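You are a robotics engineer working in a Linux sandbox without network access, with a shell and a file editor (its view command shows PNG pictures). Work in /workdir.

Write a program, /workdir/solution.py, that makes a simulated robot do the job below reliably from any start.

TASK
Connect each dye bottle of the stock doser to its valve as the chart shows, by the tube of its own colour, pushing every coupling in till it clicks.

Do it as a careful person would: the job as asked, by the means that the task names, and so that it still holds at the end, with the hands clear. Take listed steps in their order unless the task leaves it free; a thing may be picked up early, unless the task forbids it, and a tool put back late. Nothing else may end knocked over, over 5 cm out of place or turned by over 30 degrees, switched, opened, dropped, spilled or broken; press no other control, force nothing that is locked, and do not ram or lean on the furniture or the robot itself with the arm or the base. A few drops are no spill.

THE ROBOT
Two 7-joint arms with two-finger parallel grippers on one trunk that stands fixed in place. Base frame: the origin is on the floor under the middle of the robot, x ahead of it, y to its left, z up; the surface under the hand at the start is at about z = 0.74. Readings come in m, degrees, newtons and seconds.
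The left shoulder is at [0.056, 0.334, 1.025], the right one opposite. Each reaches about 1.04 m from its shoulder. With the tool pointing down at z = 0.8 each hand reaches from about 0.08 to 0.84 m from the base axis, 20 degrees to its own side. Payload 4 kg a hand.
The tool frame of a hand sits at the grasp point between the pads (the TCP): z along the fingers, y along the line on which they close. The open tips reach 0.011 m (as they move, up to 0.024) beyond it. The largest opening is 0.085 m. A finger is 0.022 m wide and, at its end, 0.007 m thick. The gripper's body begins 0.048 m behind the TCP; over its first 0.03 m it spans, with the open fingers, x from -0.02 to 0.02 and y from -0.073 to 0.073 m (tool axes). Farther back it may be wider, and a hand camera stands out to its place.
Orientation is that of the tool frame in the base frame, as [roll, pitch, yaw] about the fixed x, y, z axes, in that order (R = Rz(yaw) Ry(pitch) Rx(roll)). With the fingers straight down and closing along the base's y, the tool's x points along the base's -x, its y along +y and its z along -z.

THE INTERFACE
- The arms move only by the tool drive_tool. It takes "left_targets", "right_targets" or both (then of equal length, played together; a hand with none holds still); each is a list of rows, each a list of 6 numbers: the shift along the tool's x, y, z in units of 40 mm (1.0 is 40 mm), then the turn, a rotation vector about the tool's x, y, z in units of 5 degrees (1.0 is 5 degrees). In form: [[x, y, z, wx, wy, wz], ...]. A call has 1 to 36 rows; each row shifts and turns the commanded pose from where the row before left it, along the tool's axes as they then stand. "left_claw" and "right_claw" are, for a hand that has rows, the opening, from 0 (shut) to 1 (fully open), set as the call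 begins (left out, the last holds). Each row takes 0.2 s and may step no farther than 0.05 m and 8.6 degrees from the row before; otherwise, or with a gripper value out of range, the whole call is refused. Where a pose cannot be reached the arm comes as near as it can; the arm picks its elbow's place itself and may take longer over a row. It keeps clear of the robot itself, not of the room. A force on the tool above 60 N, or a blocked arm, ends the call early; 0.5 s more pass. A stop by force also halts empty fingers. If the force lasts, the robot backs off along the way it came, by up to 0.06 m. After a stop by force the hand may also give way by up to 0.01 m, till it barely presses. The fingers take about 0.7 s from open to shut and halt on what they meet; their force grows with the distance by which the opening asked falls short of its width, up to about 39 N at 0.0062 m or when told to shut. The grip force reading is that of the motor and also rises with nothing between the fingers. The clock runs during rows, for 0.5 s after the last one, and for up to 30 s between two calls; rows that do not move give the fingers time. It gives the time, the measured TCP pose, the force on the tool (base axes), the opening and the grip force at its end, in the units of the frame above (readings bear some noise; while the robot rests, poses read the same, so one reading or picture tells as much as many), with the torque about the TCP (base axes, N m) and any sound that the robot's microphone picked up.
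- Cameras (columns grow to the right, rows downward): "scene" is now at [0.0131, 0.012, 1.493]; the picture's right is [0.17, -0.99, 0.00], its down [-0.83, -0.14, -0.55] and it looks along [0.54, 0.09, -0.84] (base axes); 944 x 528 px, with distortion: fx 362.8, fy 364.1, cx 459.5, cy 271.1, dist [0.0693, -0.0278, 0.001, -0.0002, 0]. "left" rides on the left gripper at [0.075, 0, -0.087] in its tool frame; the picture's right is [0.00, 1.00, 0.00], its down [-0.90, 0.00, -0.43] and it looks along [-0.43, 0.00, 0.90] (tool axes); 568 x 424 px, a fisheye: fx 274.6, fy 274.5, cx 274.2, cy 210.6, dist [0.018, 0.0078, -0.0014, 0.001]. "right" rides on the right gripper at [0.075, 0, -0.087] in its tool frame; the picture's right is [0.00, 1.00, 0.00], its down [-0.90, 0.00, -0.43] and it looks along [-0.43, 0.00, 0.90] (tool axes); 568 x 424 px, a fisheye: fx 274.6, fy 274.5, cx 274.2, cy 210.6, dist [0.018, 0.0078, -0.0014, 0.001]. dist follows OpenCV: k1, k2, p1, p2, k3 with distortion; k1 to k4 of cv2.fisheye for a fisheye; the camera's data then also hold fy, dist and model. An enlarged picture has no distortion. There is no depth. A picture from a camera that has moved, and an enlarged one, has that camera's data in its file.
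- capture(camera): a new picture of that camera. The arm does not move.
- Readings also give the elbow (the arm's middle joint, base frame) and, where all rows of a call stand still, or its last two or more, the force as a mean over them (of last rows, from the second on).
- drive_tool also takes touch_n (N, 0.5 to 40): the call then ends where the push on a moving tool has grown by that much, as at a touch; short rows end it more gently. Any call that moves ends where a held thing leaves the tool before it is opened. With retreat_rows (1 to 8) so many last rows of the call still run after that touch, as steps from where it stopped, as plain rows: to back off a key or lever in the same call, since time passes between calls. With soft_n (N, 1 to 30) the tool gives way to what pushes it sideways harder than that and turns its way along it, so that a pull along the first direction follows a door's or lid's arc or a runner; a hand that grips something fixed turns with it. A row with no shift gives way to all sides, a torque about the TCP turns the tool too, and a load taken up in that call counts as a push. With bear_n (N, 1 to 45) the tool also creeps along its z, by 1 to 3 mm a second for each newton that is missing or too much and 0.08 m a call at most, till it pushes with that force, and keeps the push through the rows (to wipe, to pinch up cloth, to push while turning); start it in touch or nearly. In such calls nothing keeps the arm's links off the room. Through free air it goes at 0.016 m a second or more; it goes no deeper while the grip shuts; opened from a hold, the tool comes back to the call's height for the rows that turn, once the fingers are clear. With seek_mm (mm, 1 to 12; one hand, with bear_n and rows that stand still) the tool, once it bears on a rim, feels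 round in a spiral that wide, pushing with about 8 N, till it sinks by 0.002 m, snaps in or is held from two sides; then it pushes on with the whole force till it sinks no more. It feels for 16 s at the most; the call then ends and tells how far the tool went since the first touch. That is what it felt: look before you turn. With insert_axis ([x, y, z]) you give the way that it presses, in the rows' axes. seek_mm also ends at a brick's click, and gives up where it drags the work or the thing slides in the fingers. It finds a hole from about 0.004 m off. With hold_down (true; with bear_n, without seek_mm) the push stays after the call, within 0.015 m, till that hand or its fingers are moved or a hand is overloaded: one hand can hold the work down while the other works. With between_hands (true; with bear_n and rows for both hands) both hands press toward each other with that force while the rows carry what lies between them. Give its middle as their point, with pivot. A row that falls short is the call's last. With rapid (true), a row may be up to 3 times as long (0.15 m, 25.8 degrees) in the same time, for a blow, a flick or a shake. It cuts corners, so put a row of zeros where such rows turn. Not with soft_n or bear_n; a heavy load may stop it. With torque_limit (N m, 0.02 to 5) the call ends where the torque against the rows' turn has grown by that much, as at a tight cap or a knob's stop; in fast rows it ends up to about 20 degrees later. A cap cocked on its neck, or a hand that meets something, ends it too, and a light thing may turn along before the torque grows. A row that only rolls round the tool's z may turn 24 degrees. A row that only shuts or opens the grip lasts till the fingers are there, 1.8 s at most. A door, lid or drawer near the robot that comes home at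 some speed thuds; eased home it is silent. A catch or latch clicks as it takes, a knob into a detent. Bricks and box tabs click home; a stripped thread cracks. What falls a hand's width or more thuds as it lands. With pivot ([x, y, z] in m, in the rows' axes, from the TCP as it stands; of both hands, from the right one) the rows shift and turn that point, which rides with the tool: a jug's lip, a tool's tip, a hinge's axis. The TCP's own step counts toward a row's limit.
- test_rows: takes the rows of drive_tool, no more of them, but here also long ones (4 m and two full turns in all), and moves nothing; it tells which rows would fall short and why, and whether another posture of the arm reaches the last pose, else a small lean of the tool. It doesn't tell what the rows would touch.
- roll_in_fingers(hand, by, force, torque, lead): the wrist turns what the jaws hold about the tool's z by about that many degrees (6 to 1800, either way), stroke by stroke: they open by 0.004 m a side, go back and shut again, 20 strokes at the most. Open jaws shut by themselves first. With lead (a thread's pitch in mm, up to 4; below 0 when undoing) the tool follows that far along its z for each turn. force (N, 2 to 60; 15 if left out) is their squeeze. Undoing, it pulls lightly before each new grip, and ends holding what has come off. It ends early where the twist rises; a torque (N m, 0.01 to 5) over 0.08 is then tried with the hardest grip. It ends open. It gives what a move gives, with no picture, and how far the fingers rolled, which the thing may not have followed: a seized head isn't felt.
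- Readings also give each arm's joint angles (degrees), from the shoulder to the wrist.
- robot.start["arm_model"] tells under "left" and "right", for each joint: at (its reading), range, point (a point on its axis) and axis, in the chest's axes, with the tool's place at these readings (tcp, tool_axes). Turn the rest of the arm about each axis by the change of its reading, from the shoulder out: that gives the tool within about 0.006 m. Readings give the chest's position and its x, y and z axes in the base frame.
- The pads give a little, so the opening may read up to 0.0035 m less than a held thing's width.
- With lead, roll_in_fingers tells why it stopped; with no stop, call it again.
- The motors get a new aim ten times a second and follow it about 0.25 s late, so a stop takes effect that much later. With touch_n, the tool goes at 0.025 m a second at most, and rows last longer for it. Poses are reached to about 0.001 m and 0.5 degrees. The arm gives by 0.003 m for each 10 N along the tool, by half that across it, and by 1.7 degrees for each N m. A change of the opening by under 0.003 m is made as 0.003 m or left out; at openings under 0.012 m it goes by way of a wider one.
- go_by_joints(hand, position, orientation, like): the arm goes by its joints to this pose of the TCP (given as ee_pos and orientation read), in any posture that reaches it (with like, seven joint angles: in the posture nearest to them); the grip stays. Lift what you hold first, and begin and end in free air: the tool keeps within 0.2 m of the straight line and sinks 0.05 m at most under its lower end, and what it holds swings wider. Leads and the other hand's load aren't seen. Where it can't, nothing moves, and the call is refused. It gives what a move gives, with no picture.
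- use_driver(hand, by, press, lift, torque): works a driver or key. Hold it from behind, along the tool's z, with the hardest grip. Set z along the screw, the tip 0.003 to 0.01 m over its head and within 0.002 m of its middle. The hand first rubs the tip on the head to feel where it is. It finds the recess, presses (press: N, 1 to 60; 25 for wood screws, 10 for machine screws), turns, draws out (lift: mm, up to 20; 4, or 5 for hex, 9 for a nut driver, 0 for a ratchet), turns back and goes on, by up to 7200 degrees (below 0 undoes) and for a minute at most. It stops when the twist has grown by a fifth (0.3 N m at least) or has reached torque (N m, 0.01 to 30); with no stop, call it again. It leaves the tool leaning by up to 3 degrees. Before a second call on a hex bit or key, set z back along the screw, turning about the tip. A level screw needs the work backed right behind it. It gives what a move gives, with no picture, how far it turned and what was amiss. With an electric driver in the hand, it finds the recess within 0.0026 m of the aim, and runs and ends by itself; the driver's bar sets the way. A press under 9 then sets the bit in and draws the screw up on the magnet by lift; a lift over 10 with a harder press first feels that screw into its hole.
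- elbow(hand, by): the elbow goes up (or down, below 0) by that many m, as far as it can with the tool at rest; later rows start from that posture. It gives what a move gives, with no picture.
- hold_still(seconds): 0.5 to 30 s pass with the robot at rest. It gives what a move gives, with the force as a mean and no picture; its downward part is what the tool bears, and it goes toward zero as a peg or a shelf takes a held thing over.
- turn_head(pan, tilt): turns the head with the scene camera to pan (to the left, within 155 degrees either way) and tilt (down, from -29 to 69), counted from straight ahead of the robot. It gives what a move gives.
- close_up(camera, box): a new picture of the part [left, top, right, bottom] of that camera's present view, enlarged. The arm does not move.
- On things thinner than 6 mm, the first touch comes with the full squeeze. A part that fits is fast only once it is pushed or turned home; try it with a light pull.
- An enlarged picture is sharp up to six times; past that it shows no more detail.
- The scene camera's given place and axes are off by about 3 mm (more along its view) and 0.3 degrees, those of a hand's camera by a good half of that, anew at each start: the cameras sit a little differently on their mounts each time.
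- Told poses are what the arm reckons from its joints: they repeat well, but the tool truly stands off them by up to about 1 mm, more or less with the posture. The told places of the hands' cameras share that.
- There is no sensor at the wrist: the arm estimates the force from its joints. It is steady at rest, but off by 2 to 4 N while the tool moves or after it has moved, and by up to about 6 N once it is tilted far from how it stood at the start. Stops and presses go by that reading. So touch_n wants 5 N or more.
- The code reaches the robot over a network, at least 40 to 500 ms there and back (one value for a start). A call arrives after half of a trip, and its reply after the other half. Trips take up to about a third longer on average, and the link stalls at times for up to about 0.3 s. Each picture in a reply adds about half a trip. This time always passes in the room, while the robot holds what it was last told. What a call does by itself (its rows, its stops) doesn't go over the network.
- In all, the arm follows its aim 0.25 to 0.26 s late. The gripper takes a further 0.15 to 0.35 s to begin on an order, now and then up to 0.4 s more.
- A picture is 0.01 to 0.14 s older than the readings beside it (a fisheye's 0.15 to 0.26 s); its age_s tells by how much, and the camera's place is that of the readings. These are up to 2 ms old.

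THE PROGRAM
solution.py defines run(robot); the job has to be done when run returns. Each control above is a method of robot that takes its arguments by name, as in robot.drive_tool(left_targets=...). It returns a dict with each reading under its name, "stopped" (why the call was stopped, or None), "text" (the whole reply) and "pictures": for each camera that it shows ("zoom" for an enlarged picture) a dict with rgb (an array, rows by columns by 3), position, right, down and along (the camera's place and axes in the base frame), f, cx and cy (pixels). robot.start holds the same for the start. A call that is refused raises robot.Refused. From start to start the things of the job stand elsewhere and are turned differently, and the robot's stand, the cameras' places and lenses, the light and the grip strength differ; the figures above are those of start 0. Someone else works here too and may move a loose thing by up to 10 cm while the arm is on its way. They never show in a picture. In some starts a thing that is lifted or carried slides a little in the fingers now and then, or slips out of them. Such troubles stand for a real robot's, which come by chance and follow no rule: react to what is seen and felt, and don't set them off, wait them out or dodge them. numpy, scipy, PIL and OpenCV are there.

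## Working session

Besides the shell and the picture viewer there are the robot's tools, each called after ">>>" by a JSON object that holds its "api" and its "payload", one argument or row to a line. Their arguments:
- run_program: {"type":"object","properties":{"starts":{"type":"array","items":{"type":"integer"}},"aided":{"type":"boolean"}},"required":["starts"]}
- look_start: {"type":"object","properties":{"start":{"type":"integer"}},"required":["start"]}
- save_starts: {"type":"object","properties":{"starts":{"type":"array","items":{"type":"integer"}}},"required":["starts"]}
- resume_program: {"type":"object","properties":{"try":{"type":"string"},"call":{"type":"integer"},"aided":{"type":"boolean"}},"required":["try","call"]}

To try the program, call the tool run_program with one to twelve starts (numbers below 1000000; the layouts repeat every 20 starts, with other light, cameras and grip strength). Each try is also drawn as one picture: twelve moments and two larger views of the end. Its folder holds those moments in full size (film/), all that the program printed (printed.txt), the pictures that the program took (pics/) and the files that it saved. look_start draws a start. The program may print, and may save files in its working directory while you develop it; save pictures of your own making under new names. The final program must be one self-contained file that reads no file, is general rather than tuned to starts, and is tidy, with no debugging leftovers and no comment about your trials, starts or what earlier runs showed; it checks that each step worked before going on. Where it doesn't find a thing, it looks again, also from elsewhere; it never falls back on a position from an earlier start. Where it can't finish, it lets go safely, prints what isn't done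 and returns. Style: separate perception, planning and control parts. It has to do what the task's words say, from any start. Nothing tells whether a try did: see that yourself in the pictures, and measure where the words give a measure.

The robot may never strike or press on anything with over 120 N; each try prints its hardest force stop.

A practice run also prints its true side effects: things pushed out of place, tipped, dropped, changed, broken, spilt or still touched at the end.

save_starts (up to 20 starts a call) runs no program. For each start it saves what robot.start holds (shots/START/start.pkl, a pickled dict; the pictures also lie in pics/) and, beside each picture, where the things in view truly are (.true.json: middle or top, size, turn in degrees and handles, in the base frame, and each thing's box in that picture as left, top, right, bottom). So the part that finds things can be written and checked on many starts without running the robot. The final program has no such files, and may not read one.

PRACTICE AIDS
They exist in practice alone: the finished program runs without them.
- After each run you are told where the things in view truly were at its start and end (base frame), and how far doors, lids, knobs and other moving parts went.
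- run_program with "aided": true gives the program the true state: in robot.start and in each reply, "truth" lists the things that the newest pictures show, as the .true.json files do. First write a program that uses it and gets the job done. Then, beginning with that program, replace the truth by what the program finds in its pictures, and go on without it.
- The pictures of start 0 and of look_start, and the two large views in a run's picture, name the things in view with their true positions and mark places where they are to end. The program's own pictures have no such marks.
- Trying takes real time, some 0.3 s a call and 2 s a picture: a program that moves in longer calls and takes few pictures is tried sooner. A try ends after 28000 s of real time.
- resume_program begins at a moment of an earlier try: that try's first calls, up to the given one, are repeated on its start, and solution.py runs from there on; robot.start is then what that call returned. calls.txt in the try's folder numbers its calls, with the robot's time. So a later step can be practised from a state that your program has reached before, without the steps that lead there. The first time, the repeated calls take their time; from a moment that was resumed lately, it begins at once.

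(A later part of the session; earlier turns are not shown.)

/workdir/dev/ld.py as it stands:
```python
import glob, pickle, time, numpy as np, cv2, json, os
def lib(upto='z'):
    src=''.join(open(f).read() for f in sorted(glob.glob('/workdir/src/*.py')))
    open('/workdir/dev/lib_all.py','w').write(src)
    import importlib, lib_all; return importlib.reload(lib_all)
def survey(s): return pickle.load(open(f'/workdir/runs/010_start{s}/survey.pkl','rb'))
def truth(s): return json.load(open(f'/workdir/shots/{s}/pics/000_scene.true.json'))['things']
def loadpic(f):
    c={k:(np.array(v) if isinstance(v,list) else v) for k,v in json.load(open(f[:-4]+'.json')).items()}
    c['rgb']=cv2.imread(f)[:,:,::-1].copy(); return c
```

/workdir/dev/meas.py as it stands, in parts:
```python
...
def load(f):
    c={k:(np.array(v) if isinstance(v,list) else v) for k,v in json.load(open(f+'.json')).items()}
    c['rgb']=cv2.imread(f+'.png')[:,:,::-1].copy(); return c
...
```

View /workdir/view/t.png

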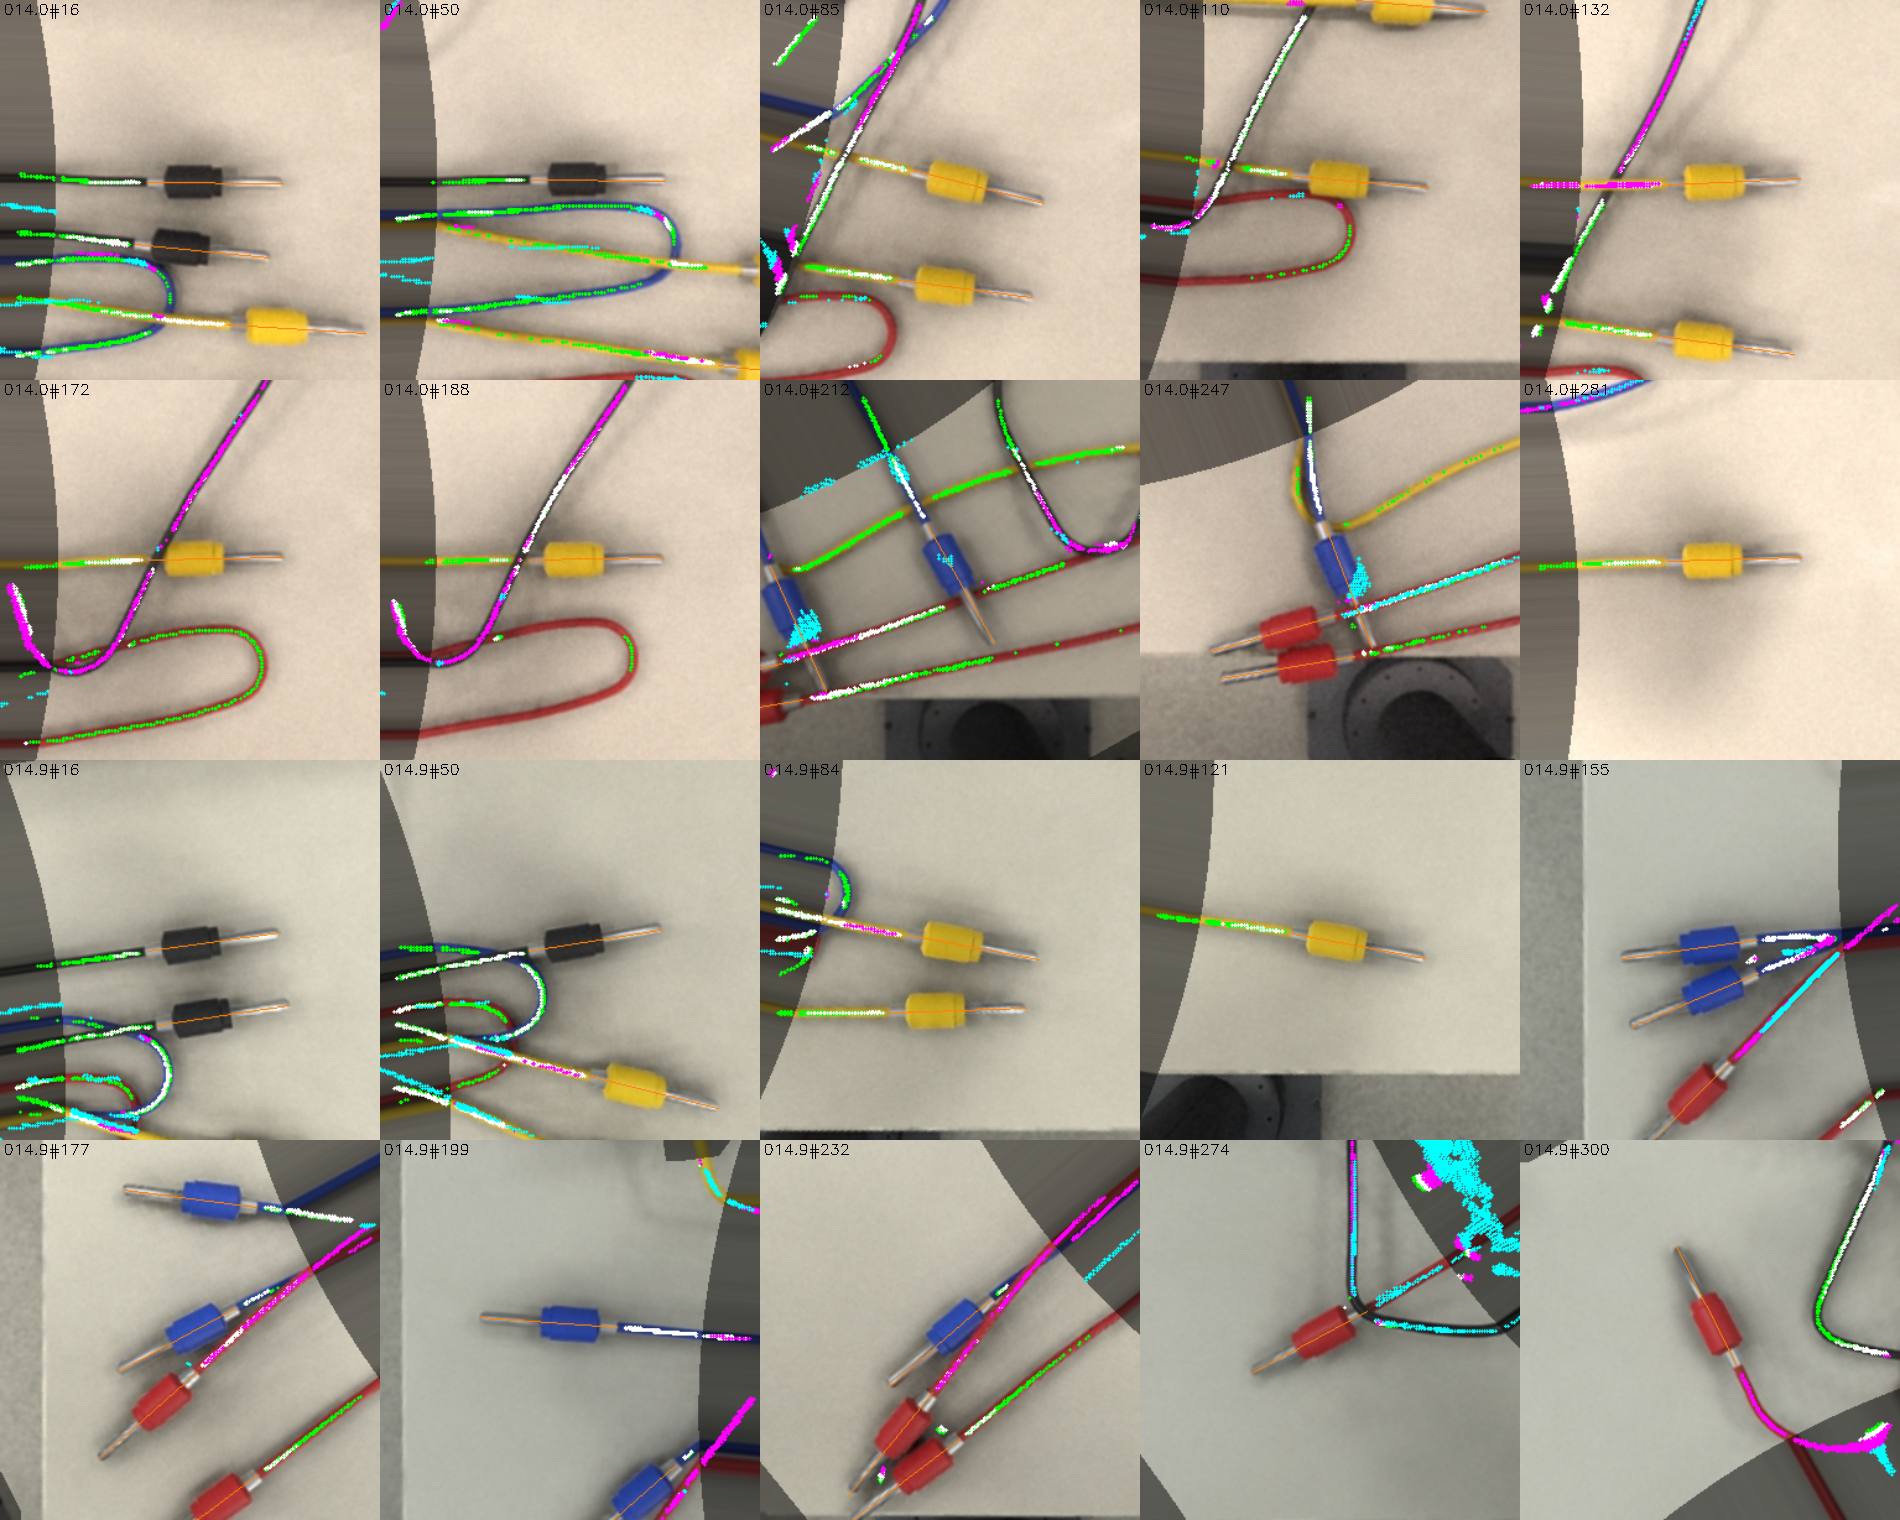

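```bash
cd /workdir/dev && python - <<'E'
from looks import *
st,LOG=pickle.load(open('/workdir/runs/014_start0/log.pkl','rb'))
for i in list(range(14,24))+list(range(48,57)):
    n,kw,q=LOG[i]
    if n=='drive_tool':
        A=R.from_euler('xyz',q['right_orientation'],degrees=True).as_matrix(); print(i,len(kw['right_targets']),q['time_s'],q['right_ee_pos'],q['right_orientation'],'cam',np.round(q['right_ee_pos']+A@[.075,0,-.087],4))
    elif n=='capture': p=q['pictures']['right']; print('    ',np.round(p['position'],4),np.round(p['along'],4),p.get('age_s'))
E
tail -1 /tmp/s2.txt
```

```text
14 1 29.9 [0.4815, -0.0619, 0.8638] [179.8, 12.4, 90.0] cam [0.4812 0.03   0.9327]
15 2 31.3 [0.542, -0.0673, 0.8654] [179.9, -0.3, 89.9] cam [0.542  0.0072 0.9528]
     [0.5428 0.0069 0.9519] [-9.000e-04 -4.259e-01 -9.049e-01] 0.215
17 3 33.0 [0.4811, -0.1416, 0.865] [-180.0, -0.2, 89.9] cam [ 0.4812 -0.0669  0.9523]
     [ 0.4822 -0.0676  0.951 ] [-0.0022 -0.4279 -0.9039] 0.203
19 3 34.5 [0.4218, -0.0669, 0.8651] [-179.9, 0.4, 89.9] cam [0.4221 0.0087 0.9516]
     [0.4226 0.0081 0.9507] [-0.0033 -0.4358 -0.9   ] 0.224
21 2 35.8 [0.4819, -0.0625, 0.8649] [-179.9, 11.8, 90.4] cam [0.4814 0.0287 0.9347]
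     [0.4818 0.0279 0.9332] [ 0.0035 -0.6072 -0.7945] 0.225
23 2 37.9 [0.4885, -0.0645, 0.8013] [-180.0, 11.9, 89.9] cam [0.4887 0.0268 0.871 ]
48 1 80.0 [0.4554, -0.0004, 0.8653] [179.9, 11.8, 90.2] cam [0.4549 0.0908 0.9351]
49 2 81.0 [0.5149, -0.0036, 0.8656] [-179.6, 0.0, 89.9] cam [0.5156 0.0714 0.9526]
     [0.5167 0.0706 0.9513] [-0.0062 -0.4306 -0.9026] 0.226
51 3 82.5 [0.4554, -0.0791, 0.8649] [179.5, -0.3, 89.9] cam [ 0.4548 -0.0046  0.9523]
     [ 0.4557 -0.0056  0.9507] [ 0.0043 -0.4262 -0.9046] 0.204
53 3 84.1 [0.3959, -0.0041, 0.8639] [-179.9, 0.3, 89.8] cam [0.3963 0.0714 0.9505]
     [0.3966 0.0703 0.9497] [-0.0043 -0.4332 -0.9013] 0.215
55 2 85.4 [0.4546, 0.0007, 0.8654] [-179.7, 11.7, 90.2] cam [0.4547 0.0918 0.9354]
     [0.4554 0.0909 0.934 ] [-0.0016 -0.6054 -0.7959] 0.202
kfV yfV knB ynB bfB bnV rfB rnV | .c....c. .B..DDc.! .B..D... .c...... cB..c... ....c.c. ......c. .c....c. .c...... ....c... c.D.c.cc .c..c... .c....cE D...c... .B....c. cB..D.c. ..c..... .c.c.c.. ......c. | {'c': 30, 'B': 5, 'D': 6, 'E': 1} 448s
```

```bash
cd /workdir && wc -l src/*.py && cat src/a_head.py src/b_see.py
```

```text
  147 src/a_head.py
  311 src/b_see.py
  241 src/c_see.py
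   39 src/d_see.py
  242 src/e_plan.py
  142 src/f_ctl.py
  278 src/g_job.py
 1400 total
"""Connect each dye bottle of the stock doser to its valve, as the chart shows.

Perception finds the doser, the chart, the couplings and the tubes in the pictures.
Planning picks grasps, places and paths.  Control moves the arms and checks each step.
Lengths are in metres, angles in degrees.
"""
from collections import Counter
from dataclasses import dataclass, replace
from functools import partial

import cv2
import numpy as np
from scipy import ndimage
from scipy.optimize import least_squares
from scipy.spatial.transform import Rotation

UP = np.array([0.0, 0.0, 1.0])
TABLE_Z = 0.74
SIDES = {"left": 1, "right": -1}
COLOURS = ("red", "yellow", "blue", "black")

# The doser, in its own frame: to the left along its face, out from its face, up from the table.
BOTTLE_SLOTS = (0.210, 0.158, 0.106, 0.054)
VALVE_SLOTS = (-0.0655, -0.1135, -0.1615, -0.2095)
SLOTS = BOTTLE_SLOTS + VALVE_SLOTS
SOCKET_HEIGHT = 0.033
DOSER_BOXES = (
    ((-0.030, -0.120, 0.0), (0.240, 0.0, 0.068)),
    ((0.025, -0.115, 0.0), (0.240, -0.050, 0.146)),
    ((-0.240, -0.120, 0.0), (-0.028, 0.0, 0.092)),
    ((-0.230, -0.105, 0.0), (-0.045, -0.050, 0.116)),
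    ((-0.300, -0.400, 0.0), (0.300, -0.130, 0.290)),
)

# A coupling, measured along its axis from the middle of its body toward the pin.
BODY_RADIUS = 0.0085
FERRULE_RADIUS = 0.004
PIN_RADIUS = 0.003
FERRULE_END = -0.0215
BODY_REAR = -0.0135
BODY_FRONT = 0.0165
PIN_TIP = 0.0445
TUBE_RADIUS = 0.0025
TUBE_LENGTH = 0.53

# The gripper, in its tool frame, at narrow openings.
FULL_OPENING = 0.085
USUAL_OPENING = 0.030
FINGER_TIP = 0.024
PAD_HALF_WIDTH = 0.011
PAD_THICKNESS = 0.0075
BACKING_THICKNESS = 0.014
BACKING_SETBACK = 0.006


class Trouble(Exception):
    """A step did not work out."""


def unit(heading):
    """The level unit vector of a heading."""
    angle = np.radians(heading)
    return np.stack([np.cos(angle), np.sin(angle), np.zeros_like(angle)], -1)


def direction(heading, dip):
    """The unit vector of a heading that dips below the level."""
    angle = np.radians(dip)[..., None]
    return np.cos(angle) * unit(heading) - np.sin(angle) * UP


def wrap(angle):
    return (angle + 180.0) % 360.0 - 180.0


def heading_of(vector):
    return float(np.degrees(np.arctan2(vector[1], vector[0])))


def level_distance(one, other):
    return np.linalg.norm(np.asarray(one)[..., :2] - np.asarray(other)[..., :2], axis=-1)


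def grid(*axes):
    """All combinations of the given values, one in each row."""
    return np.stack(np.meshgrid(*axes, indexing="ij"), -1).reshape(-1, len(axes))


def span(low, high, step):
    return np.linspace(low, high, int(round((high - low) / step)) + 1)


def ramp(value, low, high):
    return np.clip((value - low) / (high - low), 0, 1).astype(np.float32)


def climb(score, start, steps, rounds=4):
    """Maximise a vectorised score on ever finer grids round the best point so far."""
    best, steps = np.array(start, float), np.array(steps, float)
    offsets = grid(*[np.arange(-2.0, 3.0) if step else [0.0] for step in steps])
    for _ in range(rounds):
        trials = best + offsets * steps
        values = score(trials)
        best, steps = trials[np.argmax(values)], steps / 2
    return best, float(values.max())


@dataclass(frozen=True)
class Pose:
    """A hand: its TCP, the heading of a held pin, and the fingers' lean toward that heading."""
    position: np.ndarray
    heading: float
    lean: float = 0.0

    @property
    def axes(self):
        turn = Rotation.from_euler("yz", (-self.lean, self.heading), degrees=True)
        return turn.as_matrix() * (-1, 1, -1)

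    def world(self, local):
        return self.position + np.asarray(local) @ self.axes.T

    def moved(self, by):
        return replace(self, position=self.position + by)

    def raised_to(self, height):
        return self.moved((height - self.position[2]) * UP)


@dataclass(frozen=True)
class Hold:
    """How a coupling sits in a hand: its middle in the tool frame, and the lean that levels it."""
    offset: np.ndarray
    lean: float

    def pose_for(self, centre, heading):
        """The hand's pose that puts the coupling level at this place."""
        pose = Pose(np.asarray(centre), heading, self.lean)
        return pose.moved(-pose.axes @ self.offset)

    def corrected(self, ahead, dip):
        """The hold of a coupling that lies farther ahead and is tipped on an edge of its body."""
        rise = BODY_FRONT * abs(np.sin(np.radians(dip)))
        shift = np.array([ahead, 0.0, rise]) @ Pose(np.zeros(3), 0.0, self.lean).axes
        return Hold(self.offset + shift, self.lean + dip)


# ----------------------------------------------------------------------------------------------
# Perception
# ----------------------------------------------------------------------------------------------

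def sample(image, pixels):
    """Bilinear values of an image at an array of (column, row) pixels."""
    flat = np.asarray(pixels, np.float32).reshape(-1, 2)
    count, width = len(flat), 1024
    padded = np.zeros((-(-count // width) * width, 2), np.float32)
    padded[:count] = flat
    values = cv2.remap(image, padded.reshape(-1, width, 2), None, cv2.INTER_LINEAR,
                       borderMode=cv2.BORDER_REPLICATE)
    return values.reshape((-1,) + image.shape[2:])[:count].reshape(
        np.shape(pixels)[:-1] + image.shape[2:])


class Picture:
    """A picture with its camera's model; `shift` corrects the camera's told place."""

    def __init__(self, data, shift=0.0):
        self.rgb = np.asarray(data["rgb"], np.float32)
        self.size = np.array(self.rgb.shape[1::-1])
        self.position = np.array(data["position"], float) + shift
        self.axes = np.stack([data["right"], data["down"], data["along"]], 1).astype(float)
        self.focal = np.array([data["f"], data.get("fy", data["f"])], float)
        self.centre = np.array([data["cx"], data["cy"]], float)
        self.model = data.get("model")
        self.dist = data.get("dist")

    def project(self, points):
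        local = (np.asarray(points) - self.position) @ self.axes
        if self.model == "fisheye":
            radius = np.maximum(np.linalg.norm(local[..., :2], axis=-1, keepdims=True), 1e-9)
            angle = np.arctan2(radius, local[..., 2:])
            bent = angle * (1 + sum(k * angle ** (2 * i + 2) for i, k in enumerate(self.dist)))
            return local[..., :2] / radius * bent * self.focal + self.centre
        flat = local[..., :2] / np.maximum(local[..., 2:], 1e-6)
        if self.dist is not None:
            k1, k2, p1, p2, k3 = self.dist
            x, y = flat[..., 0], flat[..., 1]
            true_r2 = x * x + y * y
            r2 = np.minimum(true_r2, 2.5)
            gain = 1 + k1 * r2 + k2 * r2 ** 2 + k3 * r2 ** 3
            flat = np.stack([x * gain + 2 * p1 * x * y + p2 * (true_r2 + 2 * x * x),
                             y * gain + 2 * p2 * x * y + p1 * (true_r2 + 2 * y * y)], -1)
        return flat * self.focal + self.centre

    def contains(self, pixels, margin=1):
        return np.all((pixels >= margin) & (pixels <= self.size - 1 - margin), -1)

    def colours(self, points):
        return sample(self.rgb, self.project(points))

    def box(self, points):
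        """The part of this picture that shows the points, as close_up takes it."""
        pixels = self.project(points).reshape(-1, 2)
        low = np.clip(pixels.min(0), 0, self.size - 40)
        high = np.clip(pixels.max(0), low + 40, self.size)
        return [int(value) for value in (*low, *high)]


def dye_maps(ratio):
    """How far each pixel has each dye's colour (0 to 1), from its colour over the local white."""
    red, green, blue = np.moveaxis(ratio, -1, 0)
    top = np.maximum(ratio.max(-1), 0.25)
    chroma = (ratio.max(-1) - ratio.min(-1)) / top
    return {"red": ramp((red - np.maximum(green, blue)) / top, 0.22, 0.50),
            "yellow": ramp((np.minimum(red, green) - blue) / top, 0.15, 0.40),
            "blue": ramp((blue - np.maximum(red, green)) / top, 0.15, 0.40),
            "black": ramp(ratio.max(-1), 0.66, 0.42) * ramp(chroma, 0.45, 0.30)}


def dye_of(colour, white):
    """The dye that a patch shows against a white nearby, or None."""
    shares = dye_maps(np.reshape(colour / np.maximum(white, 1), (1, 3)))
    name = max(shares, key=lambda key: shares[key][0])
    return name if shares[name][0] > 0.15 else None


def local_white(rgb, reach):
    """The background's colour, with everything darker and narrower than `reach` pixels gone."""
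    shrink = max(1, reach // 14)
    small = cv2.resize(rgb, None, fx=1 / shrink, fy=1 / shrink, interpolation=cv2.INTER_AREA) + 1
    kernel = cv2.getStructuringElement(cv2.MORPH_ELLIPSE, (reach // shrink | 1,) * 2)
    lowest = small.min(-1, keepdims=True)
    level = cv2.blur(cv2.morphologyEx(lowest, cv2.MORPH_CLOSE, kernel), (3, 3))[..., None]
    plain = np.minimum(lowest / level, 1) ** 12 + 1e-9
    hue = cv2.GaussianBlur(np.concatenate([small / lowest * plain, plain], -1), (0, 0),
                           reach / shrink / 5)
    return np.maximum(cv2.resize(level * hue[..., :3] / hue[..., 3:], rgb.shape[1::-1]), 20)


@dataclass(frozen=True)
class Doser:
    """The middle of the foot of the doser's face, and the heading that leads into its sockets."""
    x: float
    y: float
    heading: float

    @property
    def axes(self):
        return np.stack([unit(self.heading + 90), -unit(self.heading), UP])

    def world(self, local):
        return np.asarray(local) @ self.axes + (self.x, self.y, TABLE_Z)

    def local(self, world):
        return (np.asarray(world) - (self.x, self.y, TABLE_Z)) @ self.axes.T

    def socket(self, slot, out=0.0):
        return self.world((slot, out, SOCKET_HEIGHT))

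    def corners(self, box):
        return self.world(grid(*zip(*box)))


def plug_box(slot):
    """The room that a plugged coupling takes, in the doser's frame."""
    return ((slot - BODY_RADIUS, 0.0, SOCKET_HEIGHT - BODY_RADIUS),
            (slot + BODY_RADIUS, BODY_FRONT - FERRULE_END, SOCKET_HEIGHT + BODY_RADIUS))


def face_ring(slot, radius, count=8):
    turn = np.linspace(0, 2 * np.pi, count, endpoint=False)
    return np.stack([slot + radius * np.cos(turn), 0 * turn,
                     SOCKET_HEIGHT + radius * np.sin(turn)], 1)


def guess_dosers(picture):
    """Likely doser poses, best first, from its row of rings and its blue valve block."""
    ratio = picture.rgb / local_white(picture.rgb, int(picture.focal[0] * 0.05))
    ink = np.clip(1 - ratio.min(-1), 0, 0.7)
    red, _, blue = np.moveaxis(picture.rgb, -1, 0)
    block = np.clip((blue - red) / (blue + 20) / 0.5, 0, 1)
    rings = np.concatenate([face_ring(slot, 0.0115) for slot in BOTTLE_SLOTS])
    bare = grid(np.array(BOTTLE_SLOTS) - 0.026, [0.0], SOCKET_HEIGHT + np.array([-0.01, 0, 0.01]))
    bare = np.concatenate([bare, grid(BOTTLE_SLOTS, [-0.012], [0.066])])
    top = grid(np.array(VALVE_SLOTS[:3]) - 0.024, [-0.015, -0.035, -0.06], [0.09])
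    plate = grid(np.array(VALVE_SLOTS[:3]) - 0.024, [0.0], [0.02, 0.045, 0.07])

    def score(poses):
        origin = np.c_[poses[:, :2], np.full(len(poses), TABLE_Z)][:, None]
        left, out = unit(poses[:, 2] + 90)[:, None], -unit(poses[:, 2])[:, None]

        def values(image, local):
            points = origin + local[:, :1] * left + local[:, 1:2] * out + local[:, 2:] * UP
            return sample(image, picture.project(points))

        each = values(ink, rings).reshape(len(poses), len(BOTTLE_SLOTS), -1).mean(2)
        return (0.5 * (each.mean(1) + each.min(1)) - values(ink, bare).mean(1)
                + 0.3 * (values(block, top).mean(1) - values(block, plate).mean(1)))

    across = span(-0.7, 0.7, 0.004)
    places = grid(span(0.25, 1.0, 0.004), across, [TABLE_Z + SOCKET_HEIGHT])
    redness = sample(ratio[..., 0] - ratio[..., 1], picture.project(places))
    redness = cv2.GaussianBlur(redness.reshape(-1, len(across)), (0, 0), 2.5)
    peaks = np.flatnonzero((redness == ndimage.maximum_filter(redness, 7)) & (redness > 0.04))
    found = []
    for peak in peaks[np.argsort(-redness.ravel()[peaks])][:25]:
        trials = grid(BOTTLE_SLOTS, span(-60, 60, 1.5))
        poses = np.c_[places[peak, :2] - trials[:, :1] * unit(trials[:, 1] + 90)[:, :2],
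                      trials[:, 1]]
        pose, value = climb(score, poses[np.argmax(score(poses))], (0.003, 0.003, 1.0), 3)
        found.append((value, Doser(*pose)))
    return [doser for value, doser in sorted(found, key=lambda item: -item[0]) if value > 0.25]


def find_hole(picture, doser, slot, reach):
    """The pixel of a socket's open hole within `reach` of where it should be, or None."""
    step, half = 0.0004, 0.0064
    if not picture.contains(picture.project(doser.socket(slot)), 6):
        return None
    offsets = span(-reach - half, reach + half, step)
    local = grid(slot + offsets, [0.0], SOCKET_HEIGHT + offsets)
    patch = picture.colours(doser.world(local)).mean(-1).reshape(len(offsets), -1)
    ring = span(-half, half, step)
    radius = np.hypot(*np.meshgrid(ring, ring))
    model = np.clip((radius - 0.003) / 0.0018, 0, 1).astype(np.float32)
    match = cv2.matchTemplate(patch, model, cv2.TM_CCOEFF_NORMED,
                              mask=(radius <= half).astype(np.float32))
    match = np.nan_to_num(match, nan=0.0, posinf=0.0, neginf=0.0)
    row, column = np.unravel_index(np.argmax(match), match.shape)
    window = patch[row:row + len(ring), column:column + len(ring)]
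    rim = np.median(window[(radius > 0.005) & (radius <= half)])
    if match[row, column] < 0.78 or window[radius < 0.002].mean() > 0.75 * rim:
        return None
    middle = len(ring) // 2
    return picture.project(doser.world((slot + offsets[row + middle], 0.0,
                                        SOCKET_HEIGHT + offsets[column + middle])))


def fit_doser(pictures, guess, slots, reach):
    """The doser's pose from the open holes that the pictures show, and how many agree with it."""
    seen = [(picture, slot, find_hole(picture, guess, slot, reach))
            for picture in pictures for slot in slots]
    seen = [item for item in seen if item[2] is not None]
    if not seen:
        return guess, 0

    def misses(pose):
        doser = Doser(*pose)
        return np.array([(picture.project(doser.socket(slot)) - pixel) / picture.focal
                         * np.linalg.norm(doser.socket(slot) - picture.position)
                         for picture, slot, pixel in seen])

    def residuals(pose):
        return np.r_[misses(pose).ravel() / 0.0007, (pose[2] - guess.heading) / 3.0]

    pose = least_squares(residuals, (guess.x, guess.y, guess.heading), loss="soft_l1",
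                         x_scale=(0.001, 0.001, 0.3)).x
    return Doser(*pose), int((np.linalg.norm(misses(pose), axis=1) < 0.002).sum())


def plugged_dye(picture, doser, slot, known):
    """The dye of a coupling that stands out from a socket, or None; `known` is what was put in."""
    if find_hole(picture, doser, slot, 0.004) is not None:
        return None
    table = grid(slot + span(-0.03, 0.03, 0.004), span(0.02, 0.08, 0.01), [0.0])
    white = np.percentile(picture.colours(doser.world(table)), 60, 0)
    votes = Counter(dye_of(np.median(picture.colours(doser.world(
        grid(slot + span(-0.006, 0.006, 0.001), [out], [SOCKET_HEIGHT]))), 0), white)
        for out in span(0.006, 0.036, 0.002))
    return known or next((dye for dye in COLOURS if votes[dye] >= 9), None)


def read_letter(mask):
    """A, B, C or D from the holes in an upright letter's mask, or None."""
    labels, count = ndimage.label(mask, np.ones((3, 3)))
    if not count:
        return None
    sizes = np.bincount(labels.ravel())[1:]
    letter = labels == 1 + np.argmax(sizes)
    letter = letter[ndimage.find_objects(letter.astype(int))[0]]
    holes, _ = ndimage.label(ndimage.binary_fill_holes(letter) & ~letter)
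    holes = [box for index, box in enumerate(ndimage.find_objects(holes), 1)
             if (holes == index).sum() > 0.004 * letter.size]
    height, width = letter.shape
    if len(holes) == 2:
        return "B"
    if len(holes) == 1:
        foot = letter[int(0.88 * height):, int(0.42 * width):int(0.58 * width)]
        return "D" if foot.mean() > 0.5 else "A"
    mouth = letter[int(0.45 * height):int(0.55 * height), width // 2:]
    return "C" if not holes and mouth.size and mouth.mean() < 0.3 else None


def read_sockets(picture, doser):
    """The slots of the bottles by their ring's colour and of the valves by their letter."""
    slots = {}
    for slot in BOTTLE_SLOTS:
        ring = picture.colours(doser.world(face_ring(slot, 0.0115, 16)))
        face = picture.colours(doser.world(face_ring(slot, 0.019, 16)))
        slots[dye_of(np.median(ring, 0), np.median(face, 0))] = slot
    across, down = span(0.016, -0.016, -0.0004), span(0.083, 0.046, -0.0004)
    for slot in VALVE_SLOTS:
        local = grid(down, [0.0], slot + across)[:, ::-1]
        patch = picture.colours(doser.world(local)).mean(-1).reshape(len(down), -1)
        slots[read_letter(patch < np.percentile(patch, [3, 70]).mean())] = slot
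    slots.pop(None, None)
    return slots


def read_chart(picture, doser):
    """The valve's letter for each dye, from the blue tiles and the coloured links above them."""
    across, down = span(0.36, -0.36, -0.0008), span(0.36, 0.02, -0.0008)
    points = doser.world(grid(down, [-0.24], across)[:, ::-1])
    sheet = picture.colours(points).reshape(len(down), -1, 3)
    white = local_white(sheet, 90)
    ratio = sheet / white
    labels, _ = ndimage.label(ndimage.binary_opening(ratio[..., 2] - ratio[..., 0] > 0.18,
                                                     np.ones((3, 3))))
    plan = {}
    for index, (rows, columns) in enumerate(ndimage.find_objects(labels), 1):
        tile = split_tile(labels[rows, columns] == index)
        if tile is None:
            continue
        corners = tile + (columns.start, rows.start)
        square = np.float32([(0, 0), (80, 0), (80, 80), (0, 80)]) + (0, 110)
        flat = cv2.warpPerspective(sheet, cv2.getPerspectiveTransform(np.float32(corners),
                                                                      np.float32(square)), (80, 190))
        face = flat[116:184, 6:74, 0]
        letter = read_letter(face > np.percentile(face, [20, 95]).mean())
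        paper = np.median(flat[40:100, np.r_[2:14, 66:78]].reshape(-1, 3), 0)
        link = flat[50:100, 28:52]
        link = link[np.arange(len(link)), link.min(-1).argmin(1)]
        dye = dye_of(np.median(link, 0), paper)
        if letter and dye:
            plan.setdefault(dye, set()).add(letter)
    return {dye: letters.pop() for dye, letters in plan.items() if len(letters) == 1}


def split_tile(mask):
    """The corners (clockwise from top left) of the lettered tile at the foot of a blob, or None."""
    if min(mask.shape) < 30:
        return None
    filled = ndimage.binary_fill_holes(mask)
    solid = cv2.morphologyEx(np.pad(filled, 14).astype(np.uint8), cv2.MORPH_OPEN,
                             np.ones((27, 27), np.uint8))[14:-14, 14:-14]
    labels, count = ndimage.label(solid)
    if not count:
        return None
    lowest = labels == 1 + np.argmax([box[0].stop for box in ndimage.find_objects(labels)])
    if not 0.1 < (lowest & ~mask).sum() / lowest.sum() < 0.6:
        return None
    points = np.argwhere(lowest)[:, ::-1].astype(float)
    corners = np.array([points[np.argmax(points @ way)]
                        for way in ((-1, -1), (1, -1), (1, 1), (-1, 1))])
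    sides = np.linalg.norm(corners - np.roll(corners, 1, 0), axis=1)
    return corners if sides.max() < min(1.7 * sides.min(), 130) else None
```

```bash
cd /workdir && cat src/c_see.py src/d_see.py
```

```text
@dataclass(frozen=True, eq=False)
class Coupling:
    """A coupling: the middle of its body, the heading of its pin, and how far the pin dips."""
    colour: str
    centre: np.ndarray
    heading: float
    dip: float = 0.0
    score: float = 0.0

    def at(self, along, aside=0.0):
        return (self.centre + np.multiply.outer(along, direction(self.heading, self.dip))
                + np.multiply.outer(aside, unit(self.heading + 90)))

    def local(self, points):
        """How far points lie along its axis and beside it, as seen from above."""
        offset = np.asarray(points)[..., :2] - self.centre[:2]
        return offset @ unit(self.heading)[:2], offset @ unit(self.heading + 90)[:2]

    def covers(self, points, margin):
        """Which points lie, seen from above, on its body or within a margin of it."""
        along, aside = self.local(points)
        return ((along > BODY_REAR - margin) & (along < BODY_FRONT + margin)
                & (np.abs(aside) < BODY_RADIUS + margin))

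    def beads(self):
        """Its shape as the middles of beads that are as thick as a tube."""
        turns = np.radians(np.arange(0.0, 360.0, 30.0))[:, None]
        ring = np.cos(turns) * unit(self.heading + 90) + np.sin(turns) * direction(
            self.heading, self.dip - 90)
        body = self.at(span(BODY_REAR + TUBE_RADIUS, BODY_FRONT - TUBE_RADIUS, 0.0025))
        return np.r_[self.at(span(FERRULE_END, PIN_TIP - TUBE_RADIUS, 0.001)),
                     (body[:, None] + (BODY_RADIUS - TUBE_RADIUS) * ring).reshape(-1, 3)]


class TableView:
    """A picture redrawn as seen from straight above, in the plane of the lying couplings' axes.

    `blockers` are sets of points whose hulls hide the table from the camera.
    """
    LEVEL = TABLE_Z + BODY_RADIUS
    BODY = grid(span(-0.011, 0.014, 0.005), span(-0.0075, 0.0075, 0.00375))
    FLANKS = grid(span(-0.009, 0.009, 0.006), [-0.011, -0.0097, 0.0097, 0.011])
    ENDS = np.r_[grid([0.0195, 0.021], [-0.006, 0.0, 0.006]),
                 grid([-0.0165, -0.018], [-0.007, 0.007]), [(-0.0185, 0.0)] * 2]
    PIN = grid(span(0.023, 0.043, 0.004), [0.0])
    PIN_SIDES = grid(span(0.023, 0.041, 0.003), [-0.003, -0.001, 0.001, 0.003])
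    TUBE = grid(span(-0.037, -0.025, 0.004), [-0.001, 0.001])

    def __init__(self, picture, middle, half, step, blockers):
        self.camera = picture.position
        self.step, self.origin = step, np.asarray(middle[:2]) - half
        xs, ys = (np.arange(0, 2 * extent, step) for extent in np.broadcast_to(half, 2))
        self.points = (grid(xs, ys, [self.LEVEL]) + (*self.origin, 0)).reshape(len(xs), len(ys), 3)
        pixels = picture.project(self.points)
        self.rgb = sample(picture.rgb, pixels)
        white = local_white(self.rgb, int(0.044 / step))
        self.ratio = self.rgb / white
        self.valid = picture.contains(pixels) & ~self._hidden(blockers)
        lit = white.max(-1) > 0.3 * np.median(white.max(-1)[self.valid])
        self.dyes = {colour: share * (self.valid & lit)
                     for colour, share in dye_maps(self.ratio).items()}
        self.tint = np.clip(sum(self.dyes.values()), 0, 1)
        grey = self.blurred(self.ratio.mean(-1), 0.0005)
        self.slopes = np.dstack([cv2.Sobel(grey, cv2.CV_32F, *way) / (8000 * step)
                                 for way in ((0, 1), (1, 0))])

    def _hidden(self, blockers):
        hidden = np.zeros(self.rgb.shape[:2], np.uint8)
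        for points in blockers:
            lowered = np.minimum(points, (np.inf, np.inf, self.camera[2] - 0.02))
            outline = self.cells(self.flat(lowered))
            cv2.fillConvexPoly(hidden, cv2.convexHull(np.int32(outline)), 1)
        return cv2.dilate(hidden, np.ones((int(0.008 / self.step) | 1,) * 2, np.uint8)) > 0

    def blurred(self, image, radius):
        return cv2.GaussianBlur(image, (0, 0), radius / self.step)

    def flat(self, points):
        """Where the camera's rays through these points pass the view's plane."""
        rays = points - self.camera
        return self.camera + rays * (self.LEVEL - self.camera[2]) / rays[..., 2:]

    def cells(self, points):
        return ((np.asarray(points)[..., :2] - self.origin) / self.step)[..., ::-1]

    def read(self, image, points):
        return sample(np.asarray(image, np.float32), self.cells(points))

    def fit(self, colour, poses):
        """How well poses (x, y, z, heading, dip) fit a coupling of this colour."""
        centre, reach = poses[:, None, :3], 0.01
        middle, left = self.flat(centre), unit(poses[:, None, 3] + 90)
        ahead, aside = ((self.flat(centre + reach * way) - middle) / reach
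                        for way in (direction(poses[:, None, 3], poses[:, None, 4]), left))

        def values(image, model):
            return self.read(image, middle + model[:, :1] * ahead + model[:, 1:] * aside)

        dye = self.dyes[colour]
        sideways = (values(self.slopes, self.PIN_SIDES) * left[..., :2]).sum(-1)
        streaks = np.abs(np.median(sideways.reshape(len(poses), -1, 4), 1)).mean(1)
        return (values(dye, self.BODY).mean(1) - 0.45 * values(dye, self.FLANKS).mean(1)
                - 0.45 * values(dye, self.ENDS).mean(1) + 0.3 * values(dye, self.TUBE).mean(1)
                - 0.2 * values(self.tint, self.PIN).mean(1) + 0.25 * np.minimum(streaks / 0.08, 1))

    def couplings(self, colour, count, least=0.8):
        """Up to `count` couplings of a colour, taken to lie flat on the table, best first."""
        stride = max(1, round(0.002 / self.step))
        filled = self.blurred(self.dyes[colour], 0.004)[::stride, ::stride].ravel()
        order = np.argsort(-filled)[:min(1500, (filled > 0.6).sum())]
        if not len(order) or not count:
            return []
        places = self.points[::stride, ::stride].reshape(-1, 3)[order]
        turns = grid(np.arange(-180.0, 180.0, 10.0), [0.0])
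        poses = np.c_[np.repeat(places, len(turns), 0), np.tile(turns, (len(places), 1))]
        values, found = self.fit(colour, poses), []
        while len(found) < count and values.max() > least - 0.2:
            first = np.argmax(values)
            pose, value = climb(partial(self.fit, colour), poses[first], (0.001, 0.001, 0, 3, 0), 3)
            coupling = Coupling(colour, pose[:3], wrap(pose[3]), 0.0, value)
            values[first] = values[coupling.covers(poses, 0.006)] = 0
            if value > least:
                found.append(coupling)
        return found

    def trace(self, coupling):
        """Points 5 mm apart along the tube that leaves a coupling, as far as it can be followed."""
        dye = self.blurred(self.dyes[coupling.colour], 0.0012)
        others = np.float32(self.tint - self.dyes[coupling.colour] > 0.5)
        bends, strides = grid(span(-36, 36, 3), span(-24, 24, 12)).T, span(0.004, 0.02, 0.004)
        point = self.flat(coupling.at(FERRULE_END - 0.005))
        heading, path, unseen = coupling.heading + 180, [point], 0
        while len(path) * 0.005 < TUBE_LENGTH - 0.01 and unseen < 6:
            ways = heading + bends[0][:, None] + bends[1][:, None] * (strides - 0.004) / 0.016
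            probes = point + np.cumsum(0.004 * unit(ways), 1)
            fit = (self.read(dye, probes) + 0.3 * self.read(others, probes)).mean(1)
            heading += bends[0][np.argmax(fit - 0.003 * np.abs(bends[0])
                                          - 0.002 * np.abs(bends[1]))]
            point = point + 0.005 * unit(heading)
            unseen = 0 if self.read(dye, point) > 0.3 else unseen + 1
            path.append(point)
        return np.array(path[:max(len(path) - unseen, 1)])

    def tubes(self, couplings):
        """The mask of the tubes, without these couplings' bodies and the shadows beside things."""
        tinted = sum(self.dyes[colour] for colour in COLOURS if colour != "black") > 0.5
        smooth = self.blurred(self.ratio, 0.0007)
        dark = (self.dyes["black"] > 0.9) & (smooth[..., 2] > 1.01 * smooth[..., 0])
        dark &= ~ndimage.binary_dilation(tinted, iterations=round(0.002 / self.step))
        mask = ndimage.binary_opening(tinted | dark, np.ones((round(0.002 / self.step),) * 2))
        for coupling in couplings:
            mask &= ~coupling.covers(self.points, 0.004)
        return mask


class CloseView:
    """A patch of the table, seen from several sides, so that heights can be told."""
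    HALF = 0.085
    HEIGHTS = TABLE_Z + span(-0.0035, 0.0645, 0.002)

    def __init__(self, views, middle):
        self.views, self.middle = views, middle
        self.couplings = [found for colour in COLOURS for found in self._couplings(colour)]
        self.tubes = self._tubes()

    def _couplings(self, colour):
        """Raise each view's finds along their rays to where all the views agree best."""
        def fit(poses):
            return np.mean([view.fit(colour, poses) for view in self.views], 0)

        finds, found = [], []
        for view in self.views:
            for guess in view.couplings(colour, 2, 0.65):
                ray = (view.camera - guess.centre) / (view.camera[2] - guess.centre[2])
                trials = grid(span(-0.02, 0.05, 0.002), guess.heading + span(-9, 9, 3),
                              span(-30, 30, 10))
                poses = np.c_[guess.centre + trials[:, :1] * ray, trials[:, 1:]]
                pose, value = climb(fit, poses[np.argmax(fit(poses))],
                                    (0.0006, 0.0006, 0.0012, 1.5, 4), 3)
                finds.append(Coupling(colour, pose[:3], wrap(pose[3]), pose[4], value))
        for find in sorted(finds, key=lambda item: -item.score):
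            if find.score > 0.75 and not any(other.covers(find.centre, 0.005) for other in found):
                found.append(find)
        return found[:2]

    def _tubes(self):
        """For each colour, points on the middle lines of its tubes."""
        across = span(-self.HALF, self.HALF, 0.001)
        points = (grid(across, across, self.HEIGHTS) + (*self.middle[:2], 0)).reshape(
            len(across), len(across), -1, 3)
        ridges, hidden = [], []
        for view in self.views:
            flat, bodies = view.flat(points), np.zeros(view.valid.shape, np.uint8)
            for coupling in self.couplings:
                outline = view.cells(view.flat(coupling.beads()[-12 * 11:]))
                cv2.fillConvexPoly(bodies, cv2.convexHull(np.int32(outline)), 1)
            shown = view.valid & ~ndimage.binary_dilation(bodies, iterations=round(0.0035 / view.step))
            ridge = view.read(np.dstack([view.blurred(view.dyes[colour] * shown, 0.002)
                                         for colour in COLOURS]), flat)
            ridges.append(ridge)
            hidden.append(np.maximum(ridge.sum(-1) - 0.1, view.read(~shown, flat))[..., None] - ridge)
        ranked = np.sort(ridges, 0)
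        excused = np.maximum(ridges, 0.4 * ramp(np.array(hidden), 0.0, 0.3))
        agreed = excused.mean(0) * (ranked[-2] > 0.42) * (excused.min(0) > 0.3)
        peaks = (agreed > 0) & (agreed > 0.97 * ndimage.maximum_filter(agreed, (3, 3, 11, 1)))
        peaks[:, :, self.HEIGHTS < TABLE_Z + 0.001] = False
        return {colour: points[peaks[..., index]] for index, colour in enumerate(COLOURS)}


@dataclass(frozen=True)
class Scene:
    """What lies on the table: loose couplings, plugged ones by slot, and the tubes from each."""
    view: TableView
    loose: list
    plugged: dict
    traces: dict

    def ends(self, colour):
        return [end for end in (*self.loose, *self.plugged.values()) if end.colour == colour]

    def partner(self, coupling):
        return next((end for end in self.ends(coupling.colour) if end is not coupling), None)


def read_scene(picture, doser, known, blockers):
    """The scene that a picture of the table shows; `known` has the dyes put into the sockets."""
    dyes = {slot: plugged_dye(picture, doser, slot, known.get(slot)) for slot in SLOTS}
    plugged = {slot: Coupling(dye, doser.socket(slot, BODY_FRONT), doser.heading)
               for slot, dye in dyes.items() if dye}
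    view = TableView(picture, doser.world((-0.04, 0.2, 0)), np.array([0.32, 0.47]), 0.001,
                     blockers + doser_blockers(doser, plugged))
    loose = [coupling for colour in COLOURS
             for coupling in view.couplings(colour, max(0, 2 - list(dyes.values()).count(colour)))]
    return Scene(view, loose, plugged,
                 {end: view.trace(end) for end in (*loose, *plugged.values())})


def doser_blockers(doser, plugged):
    return [doser.corners(box) for box in (*DOSER_BOXES, *map(plug_box, plugged))]


def camera_aside(picture, pose):
    """How far beside its told place a hand camera stands, from the symmetry of the fingers."""
    step = 0.0002
    across, along = span(-0.045, 0.045, step), span(-0.004, FINGER_TIP, step)
    patch = picture.colours(pose.world(grid([PAD_HALF_WIDTH], across, along)))
    patch = np.log(patch.max(-1) + 10).reshape(len(across), -1)
    slope = np.clip(ndimage.gaussian_filter(patch, 1.5, order=(1, 0)), -0.05, 0.05)
    middle, reach = len(across) // 2, int(0.038 / step)
    shifts = np.arange(-30, 31)
    windows = [slope[middle + shift - reach:middle + shift + reach + 1] for shift in shifts]
    return -step * shifts[np.argmin([(window * window[::-1]).sum() for window in windows])]


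def read_hold(picture, pose, hold, colour):
    """How far a held coupling lies ahead of where it is thought to be, and how far its pin dips.

    Three edges cross its middle line: tube to ferrule, ferrule to body, and body to pin.
    The third value tells how clear the faintest of them is.
    """
    edges = np.array([(-0.022, TUBE_RADIUS), (-0.014, FERRULE_RADIUS), (0.0132, 0.0075)])
    level = Rotation.from_euler("y", -hold.lean, degrees=True).as_matrix() * (-1, 1, -1)

    def points(along, aside, up):
        return pose.world(hold.offset + np.stack([along, aside, up], -1) @ level)

    line = picture.project(points(*grid(span(-0.045, 0.045, 0.0001), span(-0.0012, 0.0012, 0.0004),
                                        [0.005]).T)).reshape(-1, 7, 2)
    rgb = np.log(sample(picture.rgb, line).mean(1) + 12)
    grey = rgb.min(-1) - (colour != "black") * rgb.max(-1)
    slope = ndimage.gaussian_filter1d(grey, 4, order=1) * 10
    ahead, dip = grid(span(-0.012, 0.012, 0.0002), np.radians(span(-24, 24, 1))).T[..., None]
    along = ahead + edges[:, 0] * np.cos(dip) + edges[:, 1] * np.sin(dip)
    up = edges[:, 1] * np.cos(dip) - edges[:, 0] * np.sin(dip)
    steps = np.interp(picture.project(points(along, 0 * up, up))[..., 1], line[:, 3, 1], slope)
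    steps *= (1, -1, 1)
    best = np.argmax(np.tanh(steps / 0.6).sum(1))
    return ahead[best, 0], np.degrees(dip[best, 0]), steps[best].min()
```

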